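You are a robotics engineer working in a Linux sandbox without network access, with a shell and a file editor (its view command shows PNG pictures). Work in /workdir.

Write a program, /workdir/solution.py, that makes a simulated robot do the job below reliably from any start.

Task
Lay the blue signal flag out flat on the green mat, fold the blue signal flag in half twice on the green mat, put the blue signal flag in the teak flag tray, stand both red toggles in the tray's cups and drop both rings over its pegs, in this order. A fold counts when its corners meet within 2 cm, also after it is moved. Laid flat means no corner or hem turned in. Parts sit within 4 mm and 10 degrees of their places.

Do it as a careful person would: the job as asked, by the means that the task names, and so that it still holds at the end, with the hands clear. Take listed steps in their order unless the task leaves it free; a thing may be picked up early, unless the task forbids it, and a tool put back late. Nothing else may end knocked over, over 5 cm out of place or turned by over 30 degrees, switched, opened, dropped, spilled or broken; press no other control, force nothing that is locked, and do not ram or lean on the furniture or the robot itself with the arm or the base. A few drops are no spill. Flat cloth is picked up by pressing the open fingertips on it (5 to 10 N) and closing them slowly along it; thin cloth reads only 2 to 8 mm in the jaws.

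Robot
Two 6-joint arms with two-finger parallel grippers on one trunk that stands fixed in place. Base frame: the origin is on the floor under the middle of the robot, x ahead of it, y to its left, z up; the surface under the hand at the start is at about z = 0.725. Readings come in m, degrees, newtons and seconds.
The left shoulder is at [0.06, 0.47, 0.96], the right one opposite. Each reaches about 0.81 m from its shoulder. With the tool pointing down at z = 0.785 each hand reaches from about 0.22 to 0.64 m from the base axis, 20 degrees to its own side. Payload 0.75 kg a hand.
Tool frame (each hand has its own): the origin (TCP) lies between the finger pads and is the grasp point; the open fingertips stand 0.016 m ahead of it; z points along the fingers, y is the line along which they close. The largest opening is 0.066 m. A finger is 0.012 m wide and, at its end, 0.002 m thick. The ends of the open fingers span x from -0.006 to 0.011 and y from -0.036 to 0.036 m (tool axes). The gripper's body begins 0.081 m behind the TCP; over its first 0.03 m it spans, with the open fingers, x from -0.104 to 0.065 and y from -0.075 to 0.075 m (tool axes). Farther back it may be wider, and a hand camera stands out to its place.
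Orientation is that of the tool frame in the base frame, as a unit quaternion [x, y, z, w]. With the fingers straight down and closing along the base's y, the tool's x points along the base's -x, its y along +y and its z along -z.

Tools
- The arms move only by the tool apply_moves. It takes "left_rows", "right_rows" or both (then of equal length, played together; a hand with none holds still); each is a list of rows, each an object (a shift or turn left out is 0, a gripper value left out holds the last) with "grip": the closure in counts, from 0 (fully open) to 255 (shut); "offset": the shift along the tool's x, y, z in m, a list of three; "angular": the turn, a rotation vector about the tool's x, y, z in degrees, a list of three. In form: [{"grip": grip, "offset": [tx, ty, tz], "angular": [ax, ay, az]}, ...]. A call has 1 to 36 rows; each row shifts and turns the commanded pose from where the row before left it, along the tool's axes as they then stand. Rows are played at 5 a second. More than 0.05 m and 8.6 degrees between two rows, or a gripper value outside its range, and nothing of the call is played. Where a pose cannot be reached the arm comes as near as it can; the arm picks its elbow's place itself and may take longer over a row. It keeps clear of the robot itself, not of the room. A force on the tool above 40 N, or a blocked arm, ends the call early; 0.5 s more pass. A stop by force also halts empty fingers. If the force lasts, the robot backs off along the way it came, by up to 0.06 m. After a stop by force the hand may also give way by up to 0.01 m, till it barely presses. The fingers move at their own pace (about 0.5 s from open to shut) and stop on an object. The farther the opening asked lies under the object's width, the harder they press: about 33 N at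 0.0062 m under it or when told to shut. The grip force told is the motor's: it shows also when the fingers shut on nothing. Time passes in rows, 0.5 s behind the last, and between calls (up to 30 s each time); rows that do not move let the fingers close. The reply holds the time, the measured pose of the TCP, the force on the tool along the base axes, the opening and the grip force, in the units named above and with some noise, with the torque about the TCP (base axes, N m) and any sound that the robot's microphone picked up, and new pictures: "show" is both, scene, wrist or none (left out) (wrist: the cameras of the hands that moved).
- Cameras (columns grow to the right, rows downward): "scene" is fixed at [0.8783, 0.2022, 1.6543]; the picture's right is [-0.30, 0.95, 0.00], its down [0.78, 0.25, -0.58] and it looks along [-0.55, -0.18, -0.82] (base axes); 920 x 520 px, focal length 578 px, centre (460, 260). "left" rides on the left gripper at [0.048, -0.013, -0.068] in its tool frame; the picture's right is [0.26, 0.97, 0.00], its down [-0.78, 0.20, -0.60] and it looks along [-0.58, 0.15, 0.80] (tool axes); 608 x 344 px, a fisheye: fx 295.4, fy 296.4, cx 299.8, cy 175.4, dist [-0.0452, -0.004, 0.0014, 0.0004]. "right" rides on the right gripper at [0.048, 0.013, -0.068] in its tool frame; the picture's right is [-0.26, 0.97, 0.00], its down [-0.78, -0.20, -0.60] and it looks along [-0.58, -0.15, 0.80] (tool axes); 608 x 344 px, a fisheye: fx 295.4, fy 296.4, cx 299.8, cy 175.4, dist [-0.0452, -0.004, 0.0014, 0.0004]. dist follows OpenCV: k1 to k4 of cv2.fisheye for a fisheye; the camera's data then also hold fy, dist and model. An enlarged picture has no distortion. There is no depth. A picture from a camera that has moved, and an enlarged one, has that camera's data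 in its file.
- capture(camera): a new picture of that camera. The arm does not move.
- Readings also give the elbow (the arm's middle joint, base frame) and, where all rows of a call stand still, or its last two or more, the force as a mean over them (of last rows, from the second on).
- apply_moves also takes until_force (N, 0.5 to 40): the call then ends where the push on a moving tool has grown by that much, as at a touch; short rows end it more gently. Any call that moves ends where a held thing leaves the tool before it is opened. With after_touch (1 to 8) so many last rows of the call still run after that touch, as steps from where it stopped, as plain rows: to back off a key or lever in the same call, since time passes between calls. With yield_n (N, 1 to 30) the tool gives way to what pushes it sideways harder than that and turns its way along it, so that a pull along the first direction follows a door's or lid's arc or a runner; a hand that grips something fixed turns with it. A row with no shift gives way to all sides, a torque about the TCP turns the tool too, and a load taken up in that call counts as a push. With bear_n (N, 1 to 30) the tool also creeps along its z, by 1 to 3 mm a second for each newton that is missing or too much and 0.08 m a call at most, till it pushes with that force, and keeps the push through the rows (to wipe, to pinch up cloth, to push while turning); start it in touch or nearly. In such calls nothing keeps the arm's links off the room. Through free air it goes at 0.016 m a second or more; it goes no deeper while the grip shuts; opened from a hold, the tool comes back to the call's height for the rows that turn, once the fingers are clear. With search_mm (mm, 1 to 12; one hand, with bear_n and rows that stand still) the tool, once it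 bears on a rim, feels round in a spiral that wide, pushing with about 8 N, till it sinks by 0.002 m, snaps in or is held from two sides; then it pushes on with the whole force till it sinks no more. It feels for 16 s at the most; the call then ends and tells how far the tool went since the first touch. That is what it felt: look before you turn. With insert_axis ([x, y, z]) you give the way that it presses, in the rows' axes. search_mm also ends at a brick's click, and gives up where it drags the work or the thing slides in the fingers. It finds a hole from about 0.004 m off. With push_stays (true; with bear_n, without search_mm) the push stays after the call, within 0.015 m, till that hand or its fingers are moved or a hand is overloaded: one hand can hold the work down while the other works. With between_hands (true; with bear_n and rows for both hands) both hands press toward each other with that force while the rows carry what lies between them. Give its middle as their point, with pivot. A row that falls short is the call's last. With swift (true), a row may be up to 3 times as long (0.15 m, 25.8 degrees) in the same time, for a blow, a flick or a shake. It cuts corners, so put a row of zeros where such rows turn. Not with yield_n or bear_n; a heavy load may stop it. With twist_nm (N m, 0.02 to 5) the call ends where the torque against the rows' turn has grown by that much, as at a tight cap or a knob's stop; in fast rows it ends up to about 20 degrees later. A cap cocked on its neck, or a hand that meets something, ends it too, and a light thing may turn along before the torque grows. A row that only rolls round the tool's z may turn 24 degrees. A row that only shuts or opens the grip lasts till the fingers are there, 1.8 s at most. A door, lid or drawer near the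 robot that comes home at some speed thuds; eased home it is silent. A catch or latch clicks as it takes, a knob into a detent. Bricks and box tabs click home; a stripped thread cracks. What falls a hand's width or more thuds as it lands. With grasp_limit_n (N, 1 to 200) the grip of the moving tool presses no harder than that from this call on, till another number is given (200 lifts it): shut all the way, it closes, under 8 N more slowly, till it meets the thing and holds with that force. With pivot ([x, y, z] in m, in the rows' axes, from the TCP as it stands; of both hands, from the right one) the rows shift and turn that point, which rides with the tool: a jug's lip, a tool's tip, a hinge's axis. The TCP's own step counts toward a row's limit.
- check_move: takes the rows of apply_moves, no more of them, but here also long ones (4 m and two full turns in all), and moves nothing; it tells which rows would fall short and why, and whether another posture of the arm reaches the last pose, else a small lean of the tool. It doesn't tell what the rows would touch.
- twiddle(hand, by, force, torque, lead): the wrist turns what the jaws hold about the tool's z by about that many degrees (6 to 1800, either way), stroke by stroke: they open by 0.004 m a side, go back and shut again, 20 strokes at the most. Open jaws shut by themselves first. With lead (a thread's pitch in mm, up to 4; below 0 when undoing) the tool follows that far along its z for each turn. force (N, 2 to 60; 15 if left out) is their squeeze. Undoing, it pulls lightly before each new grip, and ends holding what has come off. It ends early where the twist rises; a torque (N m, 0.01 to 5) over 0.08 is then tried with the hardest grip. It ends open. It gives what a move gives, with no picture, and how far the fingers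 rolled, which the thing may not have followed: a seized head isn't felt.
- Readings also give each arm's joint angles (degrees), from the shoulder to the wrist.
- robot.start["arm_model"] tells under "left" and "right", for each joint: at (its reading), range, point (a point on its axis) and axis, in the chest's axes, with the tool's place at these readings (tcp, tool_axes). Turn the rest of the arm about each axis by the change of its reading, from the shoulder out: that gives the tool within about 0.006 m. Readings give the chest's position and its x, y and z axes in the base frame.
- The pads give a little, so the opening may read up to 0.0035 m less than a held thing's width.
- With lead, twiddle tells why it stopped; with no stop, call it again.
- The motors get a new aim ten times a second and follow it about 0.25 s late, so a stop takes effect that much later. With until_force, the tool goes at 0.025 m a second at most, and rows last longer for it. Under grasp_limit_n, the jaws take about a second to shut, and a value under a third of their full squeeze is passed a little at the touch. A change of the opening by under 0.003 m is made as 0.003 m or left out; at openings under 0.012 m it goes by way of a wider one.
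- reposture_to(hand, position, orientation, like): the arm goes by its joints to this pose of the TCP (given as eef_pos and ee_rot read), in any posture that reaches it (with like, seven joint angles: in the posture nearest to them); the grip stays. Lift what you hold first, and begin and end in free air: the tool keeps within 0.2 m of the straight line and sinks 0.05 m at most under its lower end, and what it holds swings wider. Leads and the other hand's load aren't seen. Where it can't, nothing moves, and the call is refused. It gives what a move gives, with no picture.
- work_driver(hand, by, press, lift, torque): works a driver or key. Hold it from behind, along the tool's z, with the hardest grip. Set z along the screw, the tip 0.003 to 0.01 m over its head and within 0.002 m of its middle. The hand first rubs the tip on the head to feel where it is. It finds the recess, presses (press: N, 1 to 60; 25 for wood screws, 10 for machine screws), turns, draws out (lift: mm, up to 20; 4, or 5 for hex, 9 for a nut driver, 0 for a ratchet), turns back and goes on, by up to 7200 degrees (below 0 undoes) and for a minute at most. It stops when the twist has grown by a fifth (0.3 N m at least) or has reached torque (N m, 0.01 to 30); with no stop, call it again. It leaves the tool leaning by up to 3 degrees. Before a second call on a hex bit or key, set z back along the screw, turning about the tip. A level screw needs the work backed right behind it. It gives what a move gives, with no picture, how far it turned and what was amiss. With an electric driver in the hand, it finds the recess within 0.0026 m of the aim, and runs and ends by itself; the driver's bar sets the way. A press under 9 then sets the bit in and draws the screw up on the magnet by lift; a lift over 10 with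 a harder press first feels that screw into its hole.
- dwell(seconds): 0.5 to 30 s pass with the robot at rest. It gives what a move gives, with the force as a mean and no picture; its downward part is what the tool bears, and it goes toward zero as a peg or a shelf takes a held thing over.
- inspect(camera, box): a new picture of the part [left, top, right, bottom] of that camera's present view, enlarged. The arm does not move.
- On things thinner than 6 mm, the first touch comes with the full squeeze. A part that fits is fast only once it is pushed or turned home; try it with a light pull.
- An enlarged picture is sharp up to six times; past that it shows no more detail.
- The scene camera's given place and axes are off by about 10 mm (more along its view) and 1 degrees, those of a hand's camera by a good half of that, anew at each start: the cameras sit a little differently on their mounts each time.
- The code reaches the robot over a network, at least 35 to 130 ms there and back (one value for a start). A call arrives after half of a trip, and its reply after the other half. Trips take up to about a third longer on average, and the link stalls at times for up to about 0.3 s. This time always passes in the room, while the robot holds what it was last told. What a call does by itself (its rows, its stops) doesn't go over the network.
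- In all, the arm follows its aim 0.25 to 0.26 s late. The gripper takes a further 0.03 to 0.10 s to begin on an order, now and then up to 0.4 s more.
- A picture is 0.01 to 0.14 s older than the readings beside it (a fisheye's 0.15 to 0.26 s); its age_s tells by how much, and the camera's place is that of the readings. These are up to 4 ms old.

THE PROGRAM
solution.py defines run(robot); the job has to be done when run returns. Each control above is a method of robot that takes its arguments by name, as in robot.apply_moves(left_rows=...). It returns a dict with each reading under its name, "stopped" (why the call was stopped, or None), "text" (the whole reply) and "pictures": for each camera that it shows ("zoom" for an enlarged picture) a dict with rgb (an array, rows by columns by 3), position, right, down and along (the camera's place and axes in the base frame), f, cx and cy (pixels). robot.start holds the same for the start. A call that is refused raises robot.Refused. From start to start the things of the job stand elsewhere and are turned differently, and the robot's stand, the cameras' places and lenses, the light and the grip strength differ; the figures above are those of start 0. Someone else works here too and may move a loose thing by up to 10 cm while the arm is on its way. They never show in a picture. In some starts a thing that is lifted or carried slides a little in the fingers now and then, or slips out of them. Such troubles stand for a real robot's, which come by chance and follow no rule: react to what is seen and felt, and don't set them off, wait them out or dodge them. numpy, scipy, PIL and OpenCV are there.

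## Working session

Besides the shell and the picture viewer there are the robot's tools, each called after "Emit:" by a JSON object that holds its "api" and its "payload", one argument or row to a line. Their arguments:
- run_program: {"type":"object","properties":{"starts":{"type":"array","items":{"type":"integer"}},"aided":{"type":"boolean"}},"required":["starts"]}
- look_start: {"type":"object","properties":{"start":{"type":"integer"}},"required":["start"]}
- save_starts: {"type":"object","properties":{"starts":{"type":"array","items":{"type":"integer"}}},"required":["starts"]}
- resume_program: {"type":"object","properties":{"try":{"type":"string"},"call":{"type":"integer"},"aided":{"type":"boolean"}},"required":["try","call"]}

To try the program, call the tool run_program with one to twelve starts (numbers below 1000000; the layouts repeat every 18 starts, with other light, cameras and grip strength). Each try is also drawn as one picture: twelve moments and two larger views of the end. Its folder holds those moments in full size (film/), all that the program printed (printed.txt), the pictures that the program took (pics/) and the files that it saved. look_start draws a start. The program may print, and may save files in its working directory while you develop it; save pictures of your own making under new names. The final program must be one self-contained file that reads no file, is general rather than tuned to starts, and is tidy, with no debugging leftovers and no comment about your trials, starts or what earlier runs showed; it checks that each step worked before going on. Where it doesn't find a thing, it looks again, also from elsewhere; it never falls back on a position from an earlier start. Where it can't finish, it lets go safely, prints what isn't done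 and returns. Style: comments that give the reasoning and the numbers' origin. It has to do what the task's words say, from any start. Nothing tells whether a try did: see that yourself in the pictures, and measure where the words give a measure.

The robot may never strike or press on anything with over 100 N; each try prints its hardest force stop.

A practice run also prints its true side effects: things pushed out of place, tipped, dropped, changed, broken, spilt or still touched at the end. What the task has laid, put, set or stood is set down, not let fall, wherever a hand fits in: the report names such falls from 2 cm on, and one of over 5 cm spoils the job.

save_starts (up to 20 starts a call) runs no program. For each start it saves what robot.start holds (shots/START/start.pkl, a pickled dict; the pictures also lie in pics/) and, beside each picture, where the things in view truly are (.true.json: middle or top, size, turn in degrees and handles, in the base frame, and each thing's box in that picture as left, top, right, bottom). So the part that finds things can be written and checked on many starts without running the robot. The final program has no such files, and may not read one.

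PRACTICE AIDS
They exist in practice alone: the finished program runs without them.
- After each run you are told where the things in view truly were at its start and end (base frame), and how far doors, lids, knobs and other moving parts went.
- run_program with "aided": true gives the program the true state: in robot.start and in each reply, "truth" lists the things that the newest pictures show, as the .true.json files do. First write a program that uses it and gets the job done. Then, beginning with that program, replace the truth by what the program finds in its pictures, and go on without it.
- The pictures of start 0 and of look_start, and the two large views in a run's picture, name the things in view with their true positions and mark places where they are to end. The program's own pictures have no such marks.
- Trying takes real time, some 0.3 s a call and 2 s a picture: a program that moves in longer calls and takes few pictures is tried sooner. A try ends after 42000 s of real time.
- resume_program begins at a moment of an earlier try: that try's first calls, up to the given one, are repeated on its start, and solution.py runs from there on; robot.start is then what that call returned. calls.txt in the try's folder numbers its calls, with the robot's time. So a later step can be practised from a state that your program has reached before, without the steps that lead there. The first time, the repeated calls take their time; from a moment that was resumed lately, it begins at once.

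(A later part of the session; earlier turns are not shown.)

```bash
cd /workdir; cat src/20_arm.py src/40_touch.py
```

```text
# ---------------------------------------------------------------- arms and cameras

HAND = 0.2      # from the wrist's centre to the TCP, as in the arm model
# How far each joint trails its command through friction, measured in free air.
STICTION = np.radians([0.2, 1.0, 0.5, 0.25, 0.42, 0.35])
# The torque per radian of lead, from how far the hand gives under a known push.
STIFFNESS = np.array([200.0, 200.0, 170.0, 30.0, 45.0, 30.0])


class SceneCamera:
    name = "scene"

    def __init__(self):
        self.mount, self.balance = np.zeros(6), np.ones(3)

    def camera_pose(self, told, joints):
        return told @ nudge(self.mount)


class Arm:
    """One arm: its kinematics, its calibration and the pose last commanded.

    The readings come from the motors, so the true pose is that of joints which
    stand off by small constant angles. All callers work in true poses.
    """

    def __init__(self, name, start):
        self.name, self.side = name, 1 if name == "left" else -1
        model = start["arm_model"][name]
        self.real = [j for j, axis in enumerate(model["axis"]) if np.any(axis)]
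        chest = frame(np.array(start["chest axes"]).T, start["chest position"])
        self.axes = unit(np.array(model["axis"])[self.real] @ chest[:3, :3].T)
        self.points = apply(chest, np.array(model["point"])[self.real])
        self.zero = np.radians(model["at"])[self.real]
        self.limits = np.radians(model["range"])[self.real]
        u, _, v = np.linalg.svd(np.array(model["tool_axes"]).T)
        self.home = chest @ frame(u @ v, model["tcp"])
        self.shoulder = self.points[1]
        self.offsets, self.mount, self.balance = np.zeros(6), np.zeros(6), np.ones(3)
        self.joints = self.zero
        self.read(start)
        self.command, self.grip, self.push = self.joints, 0.0, np.zeros(3)

    def read(self, reply):
        def get(key):
            return reply[f"{self.name}_{key}"]
        self.told = frame(Rotation.from_quat(get("ee_rot")).as_matrix(), get("eef_pos"))
        # The pose is read more finely than the joint angles, so these are refined from it.
        self.joints = self.solve(self.told, np.radians(get("joint angles"))[self.real])[0]
        self.width, self.force = get("grip_width"), np.array(get("ft_force"))

    def chain(self, q):
        """Tool pose, joint axes and a point on each axis at the joint angles q."""
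        T, axes, points = np.eye(4), [], []
        for axis, point, angle in zip(self.axes, self.points, q - self.zero):
            axes.append(T[:3, :3] @ axis)
            points.append(T[:3, :3] @ point + T[:3, 3])
            R = turn(axis * angle)
            T = T @ frame(R, point - R @ point)
        return T @ self.home, np.array(axes), np.array(points)

    def solve(self, goal, q=None):
        """Joint angles for a tool pose by damped Newton steps, and whether they reach it."""
        q = np.array(self.joints if q is None else q)
        for _ in range(60):
            T, axes, points = self.chain(q)
            # The hand's length weighs turns against shifts.
            miss = np.r_[goal[:3, 3] - T[:3, 3], HAND * rotvec(goal[:3, :3] @ T[:3, :3].T)]
            if np.linalg.norm(miss) < 5e-5:
                return q, True
            J = np.c_[np.cross(axes, T[:3, 3] - points), HAND * axes].T
            step = np.linalg.solve(J.T @ J + 1e-5 * np.eye(6), J.T @ miss)
            q = np.clip(q + step * min(1, 0.3 / np.abs(step).max()), *self.limits.T)
        return q, False

    def posture(self, goal):
        """The usual joint angles (elbow up, wrist bent down) for a pose, or None."""
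        azimuth = self.outward(goal[:3, 3] - HAND * goal[:3, 2])
        roll = wrapped(bearing(goal[:3, 1]) - 90 - azimuth)
        for guess in (roll, roll - 360 * np.sign(roll)):
            q, reached = self.solve(goal, np.radians([-self.side * azimuth, 20, 100, 0, 60,
                                                      self.side * np.clip(guess, -170, 170)]))
            if reached and q[4] > 0:
                return q
        return None

    def error(self, q):
        """What turns a pose as read at the joint angles q into the true one."""
        return self.chain(q + self.offsets)[0] @ inverse(self.chain(q)[0])

    def camera_pose(self, told, joints):
        return self.error(joints) @ told @ nudge(self.mount)

    @property
    def pose(self):
        return self.chain(self.joints + self.offsets)[0]

    def outward(self, point):
        return bearing(np.asarray(point)[:2] - self.shoulder[:2])

    def stretch(self, goal):
        """Distance from shoulder to wrist; the arm is straight at 0.606 m."""
        return np.linalg.norm(goal[:3, 3] - HAND * goal[:3, 2] - self.shoulder)

    def line(self, goals, counts):
        """Joint angles (as read) along straight lines through true poses."""
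        q, last, track = self.joints + self.offsets, self.pose, []
        for goal, n in zip(goals, counts):
            for i in range(n):
                q = self.solve(between(last, goal, (i + 1) / n), q)[0]
                track.append(q - self.offsets)
            dbg('reach', self, goal, q)
            last = goal
        return track

    def bend(self, q, force):
        """The lead of each joint that makes the fingertips push with this force."""
        T, axes, points = self.chain(q)
        return np.cross(axes, tips_of(T) - points) @ force / STIFFNESS

    def commands(self, track, push):
        """Joint commands for a track: each joint is led by as much as friction holds it back.

        The push of the fingertips changes to the new one over the first rows.
        """
        lead = self.command - self.joints - self.bend(self.joints, self.push)
        last, out = self.joints, []
        for i, q in enumerate(track):
            lead = np.clip(lead + 6 * (q - last), -STICTION, STICTION)
            share = min(1, (i + 1) / min(len(track), 3))
            out.append(q + lead + self.bend(q, self.push + share * (push - self.push)))
            last = q
        self.push = push
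        return out

    def reckon(self, track):
        """Correct the command, which the robot does not report, after a move in free air.

        Pressing and stops shift it, but a joint that has just moved trails it by its stiction.
        """
        first = max(len(track) - 4, 0)
        asked, went = track[-1] - track[first], self.joints - track[first]
        moving = (np.abs(asked) > 1.5 * STICTION) | (first == 0) & (went * np.sign(asked) > 0.002)
        lead = np.clip(self.command - self.joints, -STICTION, STICTION)
        self.command = self.joints + np.where(moving, np.sign(asked) * STICTION, lead)


class Rig:
    """Both arms and the three cameras behind the robot's calls."""

    def __init__(self, robot):
        self.robot = robot
        self.left, self.right = self.arms = [Arm(n, robot.start) for n in ("left", "right")]
        self.scene = SceneCamera()
        self.reply = robot.start

    def other(self, arm):
        return self.right if arm is self.left else self.left

    def look(self, camera, box=None):
        if box is None:
            picture = self.robot.capture(camera=camera.name)["pictures"][camera.name]
        else:
            box = [int(round(b)) for b in box]
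            picture = self.robot.inspect(camera=camera.name, box=box)["pictures"]["zoom"]
        return View(picture, camera, getattr(camera, "joints", None))

    def play(self, commands, grips=None, **options):
        """Send each arm through its list of joint commands, one row each."""
        rows = {arm: [] for arm in commands}
        for k in range(len(next(iter(commands.values())))):
            ends = {arm: (arm.chain(arm.command)[0], arm.chain(c[k])[0]) for arm, c in commands.items()}
            # A row may shift by 0.05 m and turn by 8.6 degrees; swift ones by three times that.
            scale = 3 if options.get("swift") else 1
            n = max(count_rows(A, B, 0.049 * scale, 0.148 * scale) for A, B in ends.values())
            for arm, (A, B) in ends.items():
                arm.command = commands[arm][k]
                for i in range(n):
                    step = inverse(between(A, B, i / n)) @ between(A, B, (i + 1) / n)
                    rows[arm].append({"offset": step[:3, 3].round(6).tolist(),
                                      "angular": np.degrees(rotvec(step[:3, :3])).round(4).tolist()})
                    if grips and arm in grips:
                        arm.grip = rows[arm][-1]["grip"] = float(np.clip(grips[arm][k], 0, 255))
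        for first in range(0, len(rows[arm]), 36):
            part = {a.name + "_rows": r[first:first + 36] for a, r in rows.items()}
            self.reply = self.robot.apply_moves(**part, **options)
            for arm in self.arms:
                arm.read(self.reply)
            if self.reply["stopped"]:
                dbg('log', 'STOP', self.reply['t'], self.reply['stopped'][:70])
                for arm in commands:
                    arm.command = arm.joints
                break
        return self.reply

    def run(self, tracks, rest=0, free=True, jaws=None, push=None, **options):
        """Follow joint tracks, while the jaws go evenly to the given openings."""
        count = len(next(iter(tracks.values())))
        grips = {arm: np.linspace(arm.grip, 255 * (1 - width / JAW), count + 1)[1:]
                 for arm, width in (jaws or {}).items()}
        commands = {arm: arm.commands(track, push[arm] if push else np.zeros(3))
                    for arm, track in tracks.items()}
        starts = {arm: arm.joints for arm in tracks}
        reply = self.play({arm: c + c[-1:] * rest for arm, c in commands.items()},
                          {arm: np.r_[g, [g[-1]] * rest] for arm, g in grips.items()}, **options)
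        if free and not push and not reply["stopped"] and "bear_n" not in options:
            for arm, track in tracks.items():
                arm.reckon([starts[arm]] + track)
        return reply

    def move(self, paths, speed=0.15, **options):
        """Move on straight lines through true poses, the arms in step; speed is in m/s."""
        paths = {arm: p if isinstance(p, list) else [p] for arm, p in paths.items()}
        counts = np.max([[count_rows(A, B, speed / 5, 0.13) for A, B in zip([arm.pose] + p, p)]
                         for arm, p in paths.items()], axis=0)
        return self.run({arm: arm.line(p, counts) for arm, p in paths.items()}, **options)

    def travel(self, goals, height=0.08, **options):
        """Go up till all of each hand is so far above the table, across, and down to the goals."""
        def raised(T):
            lowest = min(apply(T, BODY_POINTS)[:, 2].min(), tips_of(T)[2] - 0.033 * abs(T[2, 1]))
            return shifted(T, UP * max(0.0, TABLE + height - lowest))
        ways = {arm: [arm.pose, raised(arm.pose), raised(goal), goal] for arm, goal in goals.items()}
        postures = {arm: arm.posture(way[2]) for arm, way in ways.items()}
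        if any(q is None for q in postures.values()):
            raise Trouble("a place is out of reach")
        tracks = {arm: [arm.joints] for arm in goals}
        for leg in range(3):
            count = max(count_rows(way[leg], way[leg + 1], 0.046, 0.135) for way in ways.values())
            if all(np.allclose(way[leg], way[leg + 1], atol=0.004) for way in ways.values()) and leg != 1:
                continue
            for arm, way in ways.items():
                q = first = tracks[arm][-1] + arm.offsets
                for share in np.arange(1, count + 1) / count:
                    T = between(way[leg], way[leg + 1], share)
                    if leg == 1:
                        # The joints choose the way round, so that none of them meets its stop.
                        q = first + share * (postures[arm] - first)
                        T[:3, :3] = arm.chain(q)[0][:3, :3]
                        T[0, 3] += max(0.0, 0.015 - platform_gap(T))
                    q = arm.solve(T, q)[0]
                    tracks[arm].append(q - arm.offsets)
        return self.run({arm: track[1:] for arm, track in tracks.items()}, **options)

    def peer(self, goals, height=0.08, **options):
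        """Travel to these poses and return what each hand's camera sees there."""
        # The pictures are up to 0.26 s old, so the hands rest a moment first.
        reply = self.travel(goals, height, rest=2, show="wrist", **options)
        return {arm: View(reply["pictures"][arm.name], arm, arm.joints) for arm in goals}

    def close_up(self, camera, view, points):
        """An enlarged picture round these points; view is the camera's present whole picture."""
        pixels, size = view.pixels(np.array(points)), np.array(view.rgb.shape[1::-1])
        low, high = np.clip(pixels.min(0), 0, size - 50), np.clip(pixels.max(0), 50, size)
        return self.look(camera, np.r_[low, np.maximum(high, low + 50)])

    def overhead(self, middle, half):
        """The scene camera's enlarged picture of the table so far round this middle."""
        whole = View(self.robot.start["pictures"]["scene"], self.scene)
        low, high = at(middle, TABLE) - at(half, 0), at(middle, TABLE) + at(half, 0)
        return self.close_up(self.scene, whole, box_corners(low, high))

    def home_in(self, goals, heights, force=10.0):
        """Come down over the goals by these heights; tells whether the way was free.

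        Each step makes up for the last one's miss. Joints that keep turning one way
        are not held up by their stiction, so three steps mostly end within 1 mm;
        if the hand is still too high, the last one is made again.
        """
        for step, height in enumerate(list(heights) + [heights[-1]] * 2):
            if step >= len(heights) and all(arm.pose[2, 3] < T[2, 3] + height + 0.0025 for arm, T in goals.items()):
                break
            reply = self.move(lifted(goals, height), 0.07)
            if reply["stopped"] or any(arm.force[2] > force for arm in goals):
                return False
        return True

    def hold(self, arms, rows, jaws=None, **options):
        """Stand still for so many rows, while the jaws go to the given openings."""
        grips = {arm: np.linspace(arm.grip, 255 * (1 - width / JAW), rows + 1)[1:]
                 for arm, width in (jaws or {}).items()}
        return self.play({arm: [arm.command] * rows for arm in arms}, grips, **options)


def count_rows(A, B, shift, twist):
    """How many rows lead from one pose to another within these steps."""
    return int(np.ceil(max(np.linalg.norm(B[:3, 3] - A[:3, 3]) / shift,
                           np.linalg.norm(rotvec(A[:3, :3].T @ B[:3, :3])) / twist, 1)))
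# ---------------------------------------------------------------- handling cloth

def tilted(R, way, degrees):
    """Tool axes turned so that the top of the hand leans the given way."""
    return turn(np.cross(UP, way) * np.radians(degrees)) @ R


def leaning(arm, points, yaw, least=0):
    """Tool axes that lean toward the bearing yaw just enough for the fingertips to reach the points."""
    return attitude(yaw, first_good(range(least, 38, 2), lambda lean: all(
        arm.stretch(tips_at(point, attitude(yaw, lean))) < REACH - 0.005 for point in points)))


def rolled(T, angle):
    """The pose with the line between its fingertips so many radians off level."""
    axis = unit(np.cross(T[:3, 1], UP))
    return tips_at(tips_of(T), turn(axis * (angle - np.arcsin(T[2, 1]))) @ T[:3, :3])


def resting(T):
    """The pose raised so that the lowest edge of leaning fingertips is where their middle was."""
    return shifted(T, -UP * min(x * T[2, 0] for x in (-0.0035, 0.0085)))


def press(rig, goals, force, openings, clear):
    """Set the fingertips down on their goals, aiming from so far above, and bear on them."""
    goals = {arm: resting(T) for arm, T in goals.items()}
    rig.move(lifted(goals, clear + 0.02), 0.2, jaws=openings)
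    rig.home_in(goals, (clear + 0.008, clear))
    rig.move(lifted(goals, 0.0005), 0.04, free=False)
    bear(rig, list(goals), force)


def bear(rig, arms, force):
    """Push straight down until each hand feels this force."""
    asked = {arm: force for arm in arms}
    for _ in range(4):
        rig.run({arm: [arm.joints] * 2 for arm in arms}, rest=1,
                push={arm: -UP * f for arm, f in asked.items()})
        # On the way down the joints' friction adds about 2 N to the reading.
        felt = {arm: arm.force[2] - 2.0 for arm in arms}
        if all(-0.2 < f / force - 1 < 0.7 for f in felt.values()):
            return
        asked = {arm: np.clip(asked[arm] + 0.5 * (force - felt[arm]), 0.6 * force, 1.6 * force)
                 for arm in arms}


def let_up(rig, arms):
    """Take the push off first, so that the fingertips rise without plucking at the cloth."""
    rig.run({arm: [arm.joints] * 2 for arm in arms}, push={arm: -UP for arm in arms})
    rig.move({arm: [shifted(arm.pose, UP * h) for h in (0.004, 0.008, 0.035)] for arm in arms}, 0.1)


def levelling(arm, slope):
    """The command that gives the line between the fingertips this slope, by the wrist alone."""
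    T, axes, _ = arm.chain(arm.joints + arm.offsets)
    step = np.linalg.solve(axes[3:].T, (slope - np.arcsin(T[2, 1])) * unit(np.cross(T[:3, 1], UP)))
    lead = step + STICTION[3:] * np.clip(step / 0.003, -1, 1)
    return np.r_[arm.command[:3], (arm.joints + arm.bend(arm.joints, arm.push))[3:] + lead]


def stroke(rig, goals, force, stages):
    """Slide the bearing fingertips through stages of openings; each stage lists those of its rows.

    Half a degree of slope would lift one fingertip off the cloth, so it is
    corrected between the stages.
    """
    slopes = {arm: np.arcsin(T[2, 1]) for arm, T in goals.items()}
    for stage in zip(*(stages[arm] for arm in goals)):
        for _ in range(3):
            reply = rig.play({arm: [levelling(arm, slopes[arm])] * len(stage[0]) for arm in goals},
                             {arm: 255 * (1 - np.array(w) / JAW) for arm, w in zip(goals, stage)})
            dbg('stroke', rig, goals, slopes)
            if not reply["stopped"]:
                break
            # Cloth that creeps under the pads can read as a slip, which ends the call and the push.
            for arm in goals:
                arm.push = np.zeros(3)
            stage = [w[-1:] for w in stage]
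            bear(rig, list(goals), force)


def pinch(rig, goals, force, opening, slowly=False):
    """Shut the bearing fingers; a ridge of cloth rises between them."""
    stages = [[opening], [opening - 0.006], [opening - 0.013], [opening / 2 - 0.0025], [0, 0]]
    if slowly:
        # The gripper takes no smaller steps than 3 mm, and none at all under 12 mm.
        stages = [[opening]] + np.array_split(np.arange(opening, 0.012, -0.0033)[1:], 4) + [[0, 0, 0]]
    stroke(rig, goals, force, {arm: stages for arm in goals})


def has_cloth(arms):
    """Empty jaws read no opening at all, a ridge of this cloth 1.5 mm and more."""
    return all(arm.width > 0.0006 for arm in arms)


def dipped(T, way, dip, opening):
    """The pose with the fingertip on the given side lower than the other one by dip."""
    return rolled(T, -dip / opening * np.sign(T[:3, 1] @ way))


def drag(rig, goals, force):
    """Slide the bearing fingertips to new places; the cloth goes with them."""
    def to_go(arm):
        return (tips_of(goals[arm]) - tips_of(arm.pose)) * [1, 1, 0]
    # The cloth's friction on the mat is about half of the push.
    ways = {arm: to_go(arm) / (np.linalg.norm(to_go(arm)) + 0.004) for arm in goals}
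    if rig.move({arm: tips_at(tips_of(arm.pose) + to_go(arm) - 0.01 * ways[arm], T[:3, :3])
                 for arm, T in goals.items()}, 0.05,
                push={arm: force * (0.5 * ways[arm] - UP) for arm in goals})["stopped"]:
        return
    dbg('aim', rig, goals)
    # The soft arms run on or lag by some millimetres, so the rest of the way is measured.
    steps = {arm: arm.solve(shifted(arm.pose, to_go(arm)), arm.joints + arm.offsets)[0]
             - arm.offsets - arm.joints for arm in goals}
    rig.play({arm: [arm.command + share * steps[arm] for share in (0.5, 1)] for arm in goals})
    dbg('aim', rig, goals)
```

```bash
cd /workdir; cat src/60_flag.py; cat /tmp/td.py /tmp/st.py /tmp/sq.py
```

```text
# ---------------------------------------------------------------- spreading the flag

AHEAD, LEFT = np.array([1.0, 0.0, 0.0]), np.array([0.0, 1.0, 0.0])


def choose_place(rig, mat):
    """Where to spread the flag, as (near hem, middle line): on the mat and clear of the board."""
    things = wooden_things(rig.look(rig.scene))
    board = [part[:, 1].min() for part in things if part[:, 1].min() > mat.place[1]]
    clutter = min(board, default=mat.place[1] + MAT[1] / 2) - 0.012
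    room = (MAT[1] - FLAG[1]) / 2 - 0.012
    # Both hands reach best near the robot's middle line, but one of them has to reach the flag's middle.
    best = 0.03 if mat.place[1] > 0.02 else -0.03
    middle = min(np.clip(best, mat.place[1] - room, mat.place[1] + room), clutter - FLAG[1] / 2)
    return np.array([mat.place[0] - FLAG[0] / 2 + 0.005, max(middle, mat.place[1] - room)])


def flat_corners(place):
    return corners_from([at(place + [FLAG[0] / 2, 0] + way[:2] * FLAG / 2, TABLE) for way in DIAGONALS])


def view_sides(rig, corners):
    """Each hand's picture of its side of the flag."""
    hems = {rig.left: (corners[0], corners[3]), rig.right: (corners[1], corners[2])}

    def poses(apart):
        return {arm: lookout(arm, (a.spot(0.02, 0.05) + b.spot(0, 0.05)) / 2 + apart * arm.side * LEFT,
                             0.28, -arm.side * 100) for arm, (a, b) in hems.items()}
    # Over a flag that is bunched up, the two hands would meet.
    apart = first_good(np.arange(0, 0.16, 0.01), lambda apart: hand_gap(*poses(apart).values()) > 0.03)
    return rig.peer(poses(apart), jaws={arm: JAW for arm in hems})


def shortfalls(corners):
    """How much shorter than the flag's own its left, near, right and far hems measure."""
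    points = np.array([corner.point for corner in corners])
    return np.tile(FLAG, 2) - np.linalg.norm(points - np.roll(points, 1, 0), axis=1)


class Survey:
    """The flag as the hands see it from both sides; its corners are None if they do not."""

    def __init__(self, rig, mat, expected):
        views, sides = view_sides(rig, expected), [rig.left, rig.right, rig.right, rig.left]
        dbg('keep', rig, 'sides', *views.values())
        middle = np.mean([corner.point for corner in expected], axis=0)
        self.borders = {arm: Border(view, middle + LEFT * arm.side * 0.13, np.array([0.24, 0.16]), 0.001, mat)
                        for arm, view in views.items()}
        tips = [self.borders[arm].extreme(way) for arm, way in zip(sides, DIAGONALS)]
        self.corners, self.flat = None, False
        if any(tip is None for tip in tips):
            return
        self.corners = corners_from(tips)
        self.width = sum(border.extreme(arm.side * LEFT)[1] * arm.side for arm, border in self.borders.items())
        # The far left tip curls up and so seems to lie 6 mm farther off than it does.
        self.short = shortfalls(self.corners) + [0.006, 0, 0.002, 0]
        exact = [corner.seen(views[arm], 0.04, (0.14, 0.08)) for corner, arm in zip(self.corners, sides)]
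        dbg('corners', rig, 'outer', self.corners)
        dbg('corners', rig, 'exact', exact)
        # A corner that is turned in would leave a gap; one that only curls up moves 12 mm at most.
        whole = all(corner is None or np.linalg.norm(tip - corner.point) < 0.016
                    for tip, corner in zip(tips, exact))
        exact = corners_from([tip if corner is None else corner.point for tip, corner in zip(tips, exact)])
        # The old pleats leave waves that take up some 15 mm of the width even when it is drawn taut.
        across = np.abs(shortfalls(exact)[1::2])
        dbg('log', 'short', mm(self.short), mm(across), whole, 'width', mm(self.width))
        if whole and self.short[::2].max() < 0.011 and across.max() < 0.026 and across.sum() < 0.04:
            self.corners, self.flat = exact, True


def spread(rig, survey, place, station):
    """Press on both side hems and draw them to where they belong.

    The station counts from the near corners, or back from the far ones if it is negative.
    """
    force, goals, hems, ends = 6.0, {}, {}, {}
    pair = survey.corners[:2] if station > 0 else survey.corners[:1:-1]
    # On the left the fingers have to stay on the white strip, clear of the pleats.
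    for arm, corner, inset in zip(rig.arms, pair, (0.015, 0.022)):
        out = arm.side * np.sign(station) * np.cross(UP, corner.along)
        first, second = (corner.spot(abs(station) + s * JAW, 0) for s in (-0.5, 0.5))
        first, second = (p + out * survey.borders[arm].bulge(p, out) for p in (first, second))
        hems[arm] = (first + second) / 2, arm.side * np.sign(station) * unit(np.cross(UP, second - first))
        spot = hems[arm][0] - inset * hems[arm][1]
        goals[arm] = tips_at(spot, leaning(arm, [spot + UP * 0.05], bearing(-hems[arm][1]), 15))
    rig.travel(lifted(goals, 0.05), 0.05)
    press(rig, goals, force, {arm: JAW for arm in goals}, 0.008)
    for arm, (hem, out) in hems.items():
        # Taut cloth would rise in a ridge between the hands, so each leaves 5 mm of slack.
        y = place[1] + arm.side * (FLAG[1] / 2 - 0.005 - (hem - tips_of(arm.pose)) @ out)
        end = at([place[0] + 0.004 + station % FLAG[0], y], TABLE)
        ends[arm] = tips_at(end, leaning(arm, [end], -arm.side * 90, 15))
    drag(rig, ends, force)
    let_up(rig, rig.arms)


def draw_out(rig, survey, place, arm):
    """Pull a ruck out of this arm's side: the other hand takes the near hem, this one the far hem."""
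    force, other = 6.0, rig.other(arm)
    near, far = survey.corners[::3] if arm is rig.left else survey.corners[1:3]
    # The other hand reaches 0.16 m across the robot's middle line.
    inset = max(0.04, arm.side * near.point[1] - 0.16)
    own, opposite = survey.short[::2] if arm is rig.left else survey.short[2::-2]
    gain = own + (opposite - own) * inset / FLAG[1] - 0.003
    back = np.clip(near.point[0] - place[0], 0, gain)
    spots = {other: near.spot(0.025, inset), arm: far.spot(0.03, inset)}
    ways = {other: -back * near.along, arm: (gain - back) * near.along}
    goals = {a: tips_at(p, leaning(a, [p + UP * 0.05, p + ways[a]], a.outward(p), 6)) for a, p in spots.items()}
    # The hands go there and back in turn, for their ways cross.
    for a in (arm, other):
        rig.travel({a: shifted(goals[a], UP * 0.05)}, 0.05, jaws={a: 0.02})
    press(rig, goals, force, {a: 0.02 for a in goals}, 0.008)
    drag(rig, {a: shifted(a.pose, ways[a]) for a in goals}, force)
    let_up(rig, rig.arms)
    retire(rig, [other])


def lay_flat(rig, mat, place):
    """Bring the flag to lie flat at the place, and return its corners."""
    expected = None
    for _ in range(9):
        if expected is None:
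            retire(rig, rig.arms)
            expected = rough_flag(rig, mat) or flat_corners(place)
        survey = Survey(rig, mat, expected)
        dbg('state', rig, f'flat={survey.flat}', [])
        if survey.corners is None:
            expected = None
            continue
        middle = np.mean([corner.point for corner in survey.corners], axis=0)[:2]
        if survey.flat and np.abs(middle - place - [FLAG[0] / 2, 0]).max() < 0.025:
            return survey.corners
        left, near, right, far = survey.short
        if survey.width < FLAG[1] - 0.04 or survey.flat:
            # The white strip shows widest a little short of the middle.
            spread(rig, survey, place, 0.135)
        elif max(left, right) > 0.011:
            draw_out(rig, survey, place, rig.left if left > right else rig.right)
        else:
            spread(rig, survey, place, 0.07 if near > far else -0.07)
        expected = flat_corners(place)
    raise Trouble("the flag does not lie flat")
import sys
exec(open('/workdir/dev/tp.py').read())
out_=[]; show=sys.argv[2:]; 
for run in sys.argv[1].split(','):
  cnt={}
  for st,tag,v,d,T,off in load(run,['tips']):
    if v.dist is not None: continue
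    k=cnt[st]=cnt.get(st,-1)+1
    f=[t for t in T if t['name']=='blue signal flag'][0]; C=np.array(f['own_corners'])+off; m=C.mean(0)
    out=unit((m-np.array(f['centre'])-off)*[1,1,0]); near=at(m,TABLE+(0.006 if m[1]<-0.22 else 0))
    W,B=loose_corners(v,near,out); A=np.array(W+B)
    H=np.linalg.norm((C[:,None]-C)[...,:2],axis=2).max(); S=np.linalg.norm(A[:,None]-A,axis=2).max() if len(A) else -1
    err=[min(np.linalg.norm((p-C)[:,:2],axis=1)) for p in A]
    flag='BAD' if len(A) and max(err)>0.008 else 'under' if S<H-0.008 else ''
    print(run,f'{st}:{k}',d['who'][0],round(bearing(out)),'H',mm(H),'S',mm(S),'W',mm([(p-m)[:2] for p in W]),'B',mm([(p-m)[:2] for p in B]),'true',mm(C-at(m,TABLE)),flag)
    if f'{run}:{st}:{k}' in show:
        im=np.clip(v.rgb[...,::-1],0,255).astype(np.uint8).copy(); s=600/im.shape[1]; im=cv2.resize(im,None,fx=s,fy=s,interpolation=cv2.INTER_AREA)
        for i,p in enumerate(v.pixels(C)*s): cv2.circle(im,tuple(int(x) for x in p),2,(0,0,255),-1); cv2.putText(im,str(i),(int(p[0])+4,int(p[1])-4),0,0.45,(0,0,255),1)
        for p in A: cv2.circle(im,tuple(int(x) for x in v.pixels(p+UP*0.005)*s),6,(0,255,255),1)
        cv2.putText(im,f'{run}:{st}:{k} {d["who"]}',(5,15),0,0.5,(0,255,255),1); out_.append(im)
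if out_:
  H=max(i.shape[0] for i in out_); out=[cv2.copyMakeBorder(i,0,H-i.shape[0],0,0,0) for i in out_]
  while len(out)%3: out.append(out[0]*0)
  cv2.imwrite('/workdir/dev/m.png',np.vstack([np.hstack(out[i:i+3]) for i in range(0,len(out),3)]))
import glob,re,sys,json,numpy as np
np.set_printoptions(precision=0,suppress=True,linewidth=200)
u=np.array([0.64,0.77]); v=np.array([-u[1],u[0]])
for run in sys.argv[1:]:
  D={}
  for f in sorted(sum((glob.glob(f'runs/{r}_start*/log.txt') for r in run.split(',')),[])):
    txt=open(f).read(); arm=(re.findall(r'aim2 (\w)',txt) or ['?'])[-1]; got={}
    for m in re.finditer(r'Q (\S+)\s+t\d+ MAX (\d+) H (\d+) at (\[.*?\]) (\[\[.*\]\])',txt):
        got.setdefault(m[1],(int(m[3]),np.array(json.loads(m[5]),float)))
    m=re.search(r'P FOLD1.*L short/in/z \[(-?\d+), (-?\d+)\].*R \[(-?\d+), (-?\d+)\]',txt)
    if m: D.setdefault(('F1',''),[]).append(list(map(int,m.groups())))
    if 'FOLD2' not in got or got['FOLD2'][0]>46: continue
    for k in ('FOLD2','SQ','in','STOWED'):
        if k in got:
            C=got[k][1][:,:2]; D.setdefault((k,arm if k=='FOLD2' else ''),[]).append(np.r_[C@u,C@v])
  print('==',run)
  for k,a in D.items():
    a=np.array(a); print(k,len(a),'median',np.median(a,0),'mad',1.48*np.median(np.abs(a-np.median(a,0)),0),'sd',a.std(0))
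import glob,re,sys,json,numpy as np
rows=[]
for f in sorted(sum((glob.glob(f'runs/{r}_start*/log.txt') for r in sys.argv[1:]),[])):
    prev=None; sq=None; tray=False
    for l in open(f):
        if l.startswith('Q '):
            m=re.match(r'Q (\S+)\s+t\d+ MAX (\d+) H (\d+) at (\[.*?\]) (\[\[.*\]\])',l)
            if not m: continue
            C=np.array(json.loads(m[5]),float); c=np.array(json.loads(m[4]))
            if m[1]=='in': tray=True
            if m[1]=='SQ' and sq and prev is not None:
                o=np.radians(sq[1]); u=np.array([np.cos(o),np.sin(o)]); v=np.array([-u[1],u[0]])
                P=prev[0]
                rows.append((f[5:17],tray,sq,prev[1],int(m[3]),int(m[2]),np.ptp(P[:,:2]@u),np.ptp(P[:,:2]@v),np.ptp(C[:,:2]@u),np.ptp(C[:,:2]@v),(c-prev[2])@u))
            if m[1]!='down': prev=(C,int(m[3]),c)
        m=re.match(r'\s+squeeze (\d+) out (-?\d+) yaw (-?\d+)',l)
        if m: sq=tuple(map(int,m.groups()))
for r in sorted(rows,key=lambda r:r[2][0]):
    if r[3]<60: print(r[0],'T' if r[1] else 'M','w',r[2][0],'yaw-out',(r[2][2]-r[2][1]+90)%180-90,'H',r[3],'->',r[4],'max',r[5],'rad %.0f->%.0f tan %.0f->%.0f moved %.0f'%(r[6],r[8],r[7],r[9],r[10]))
```

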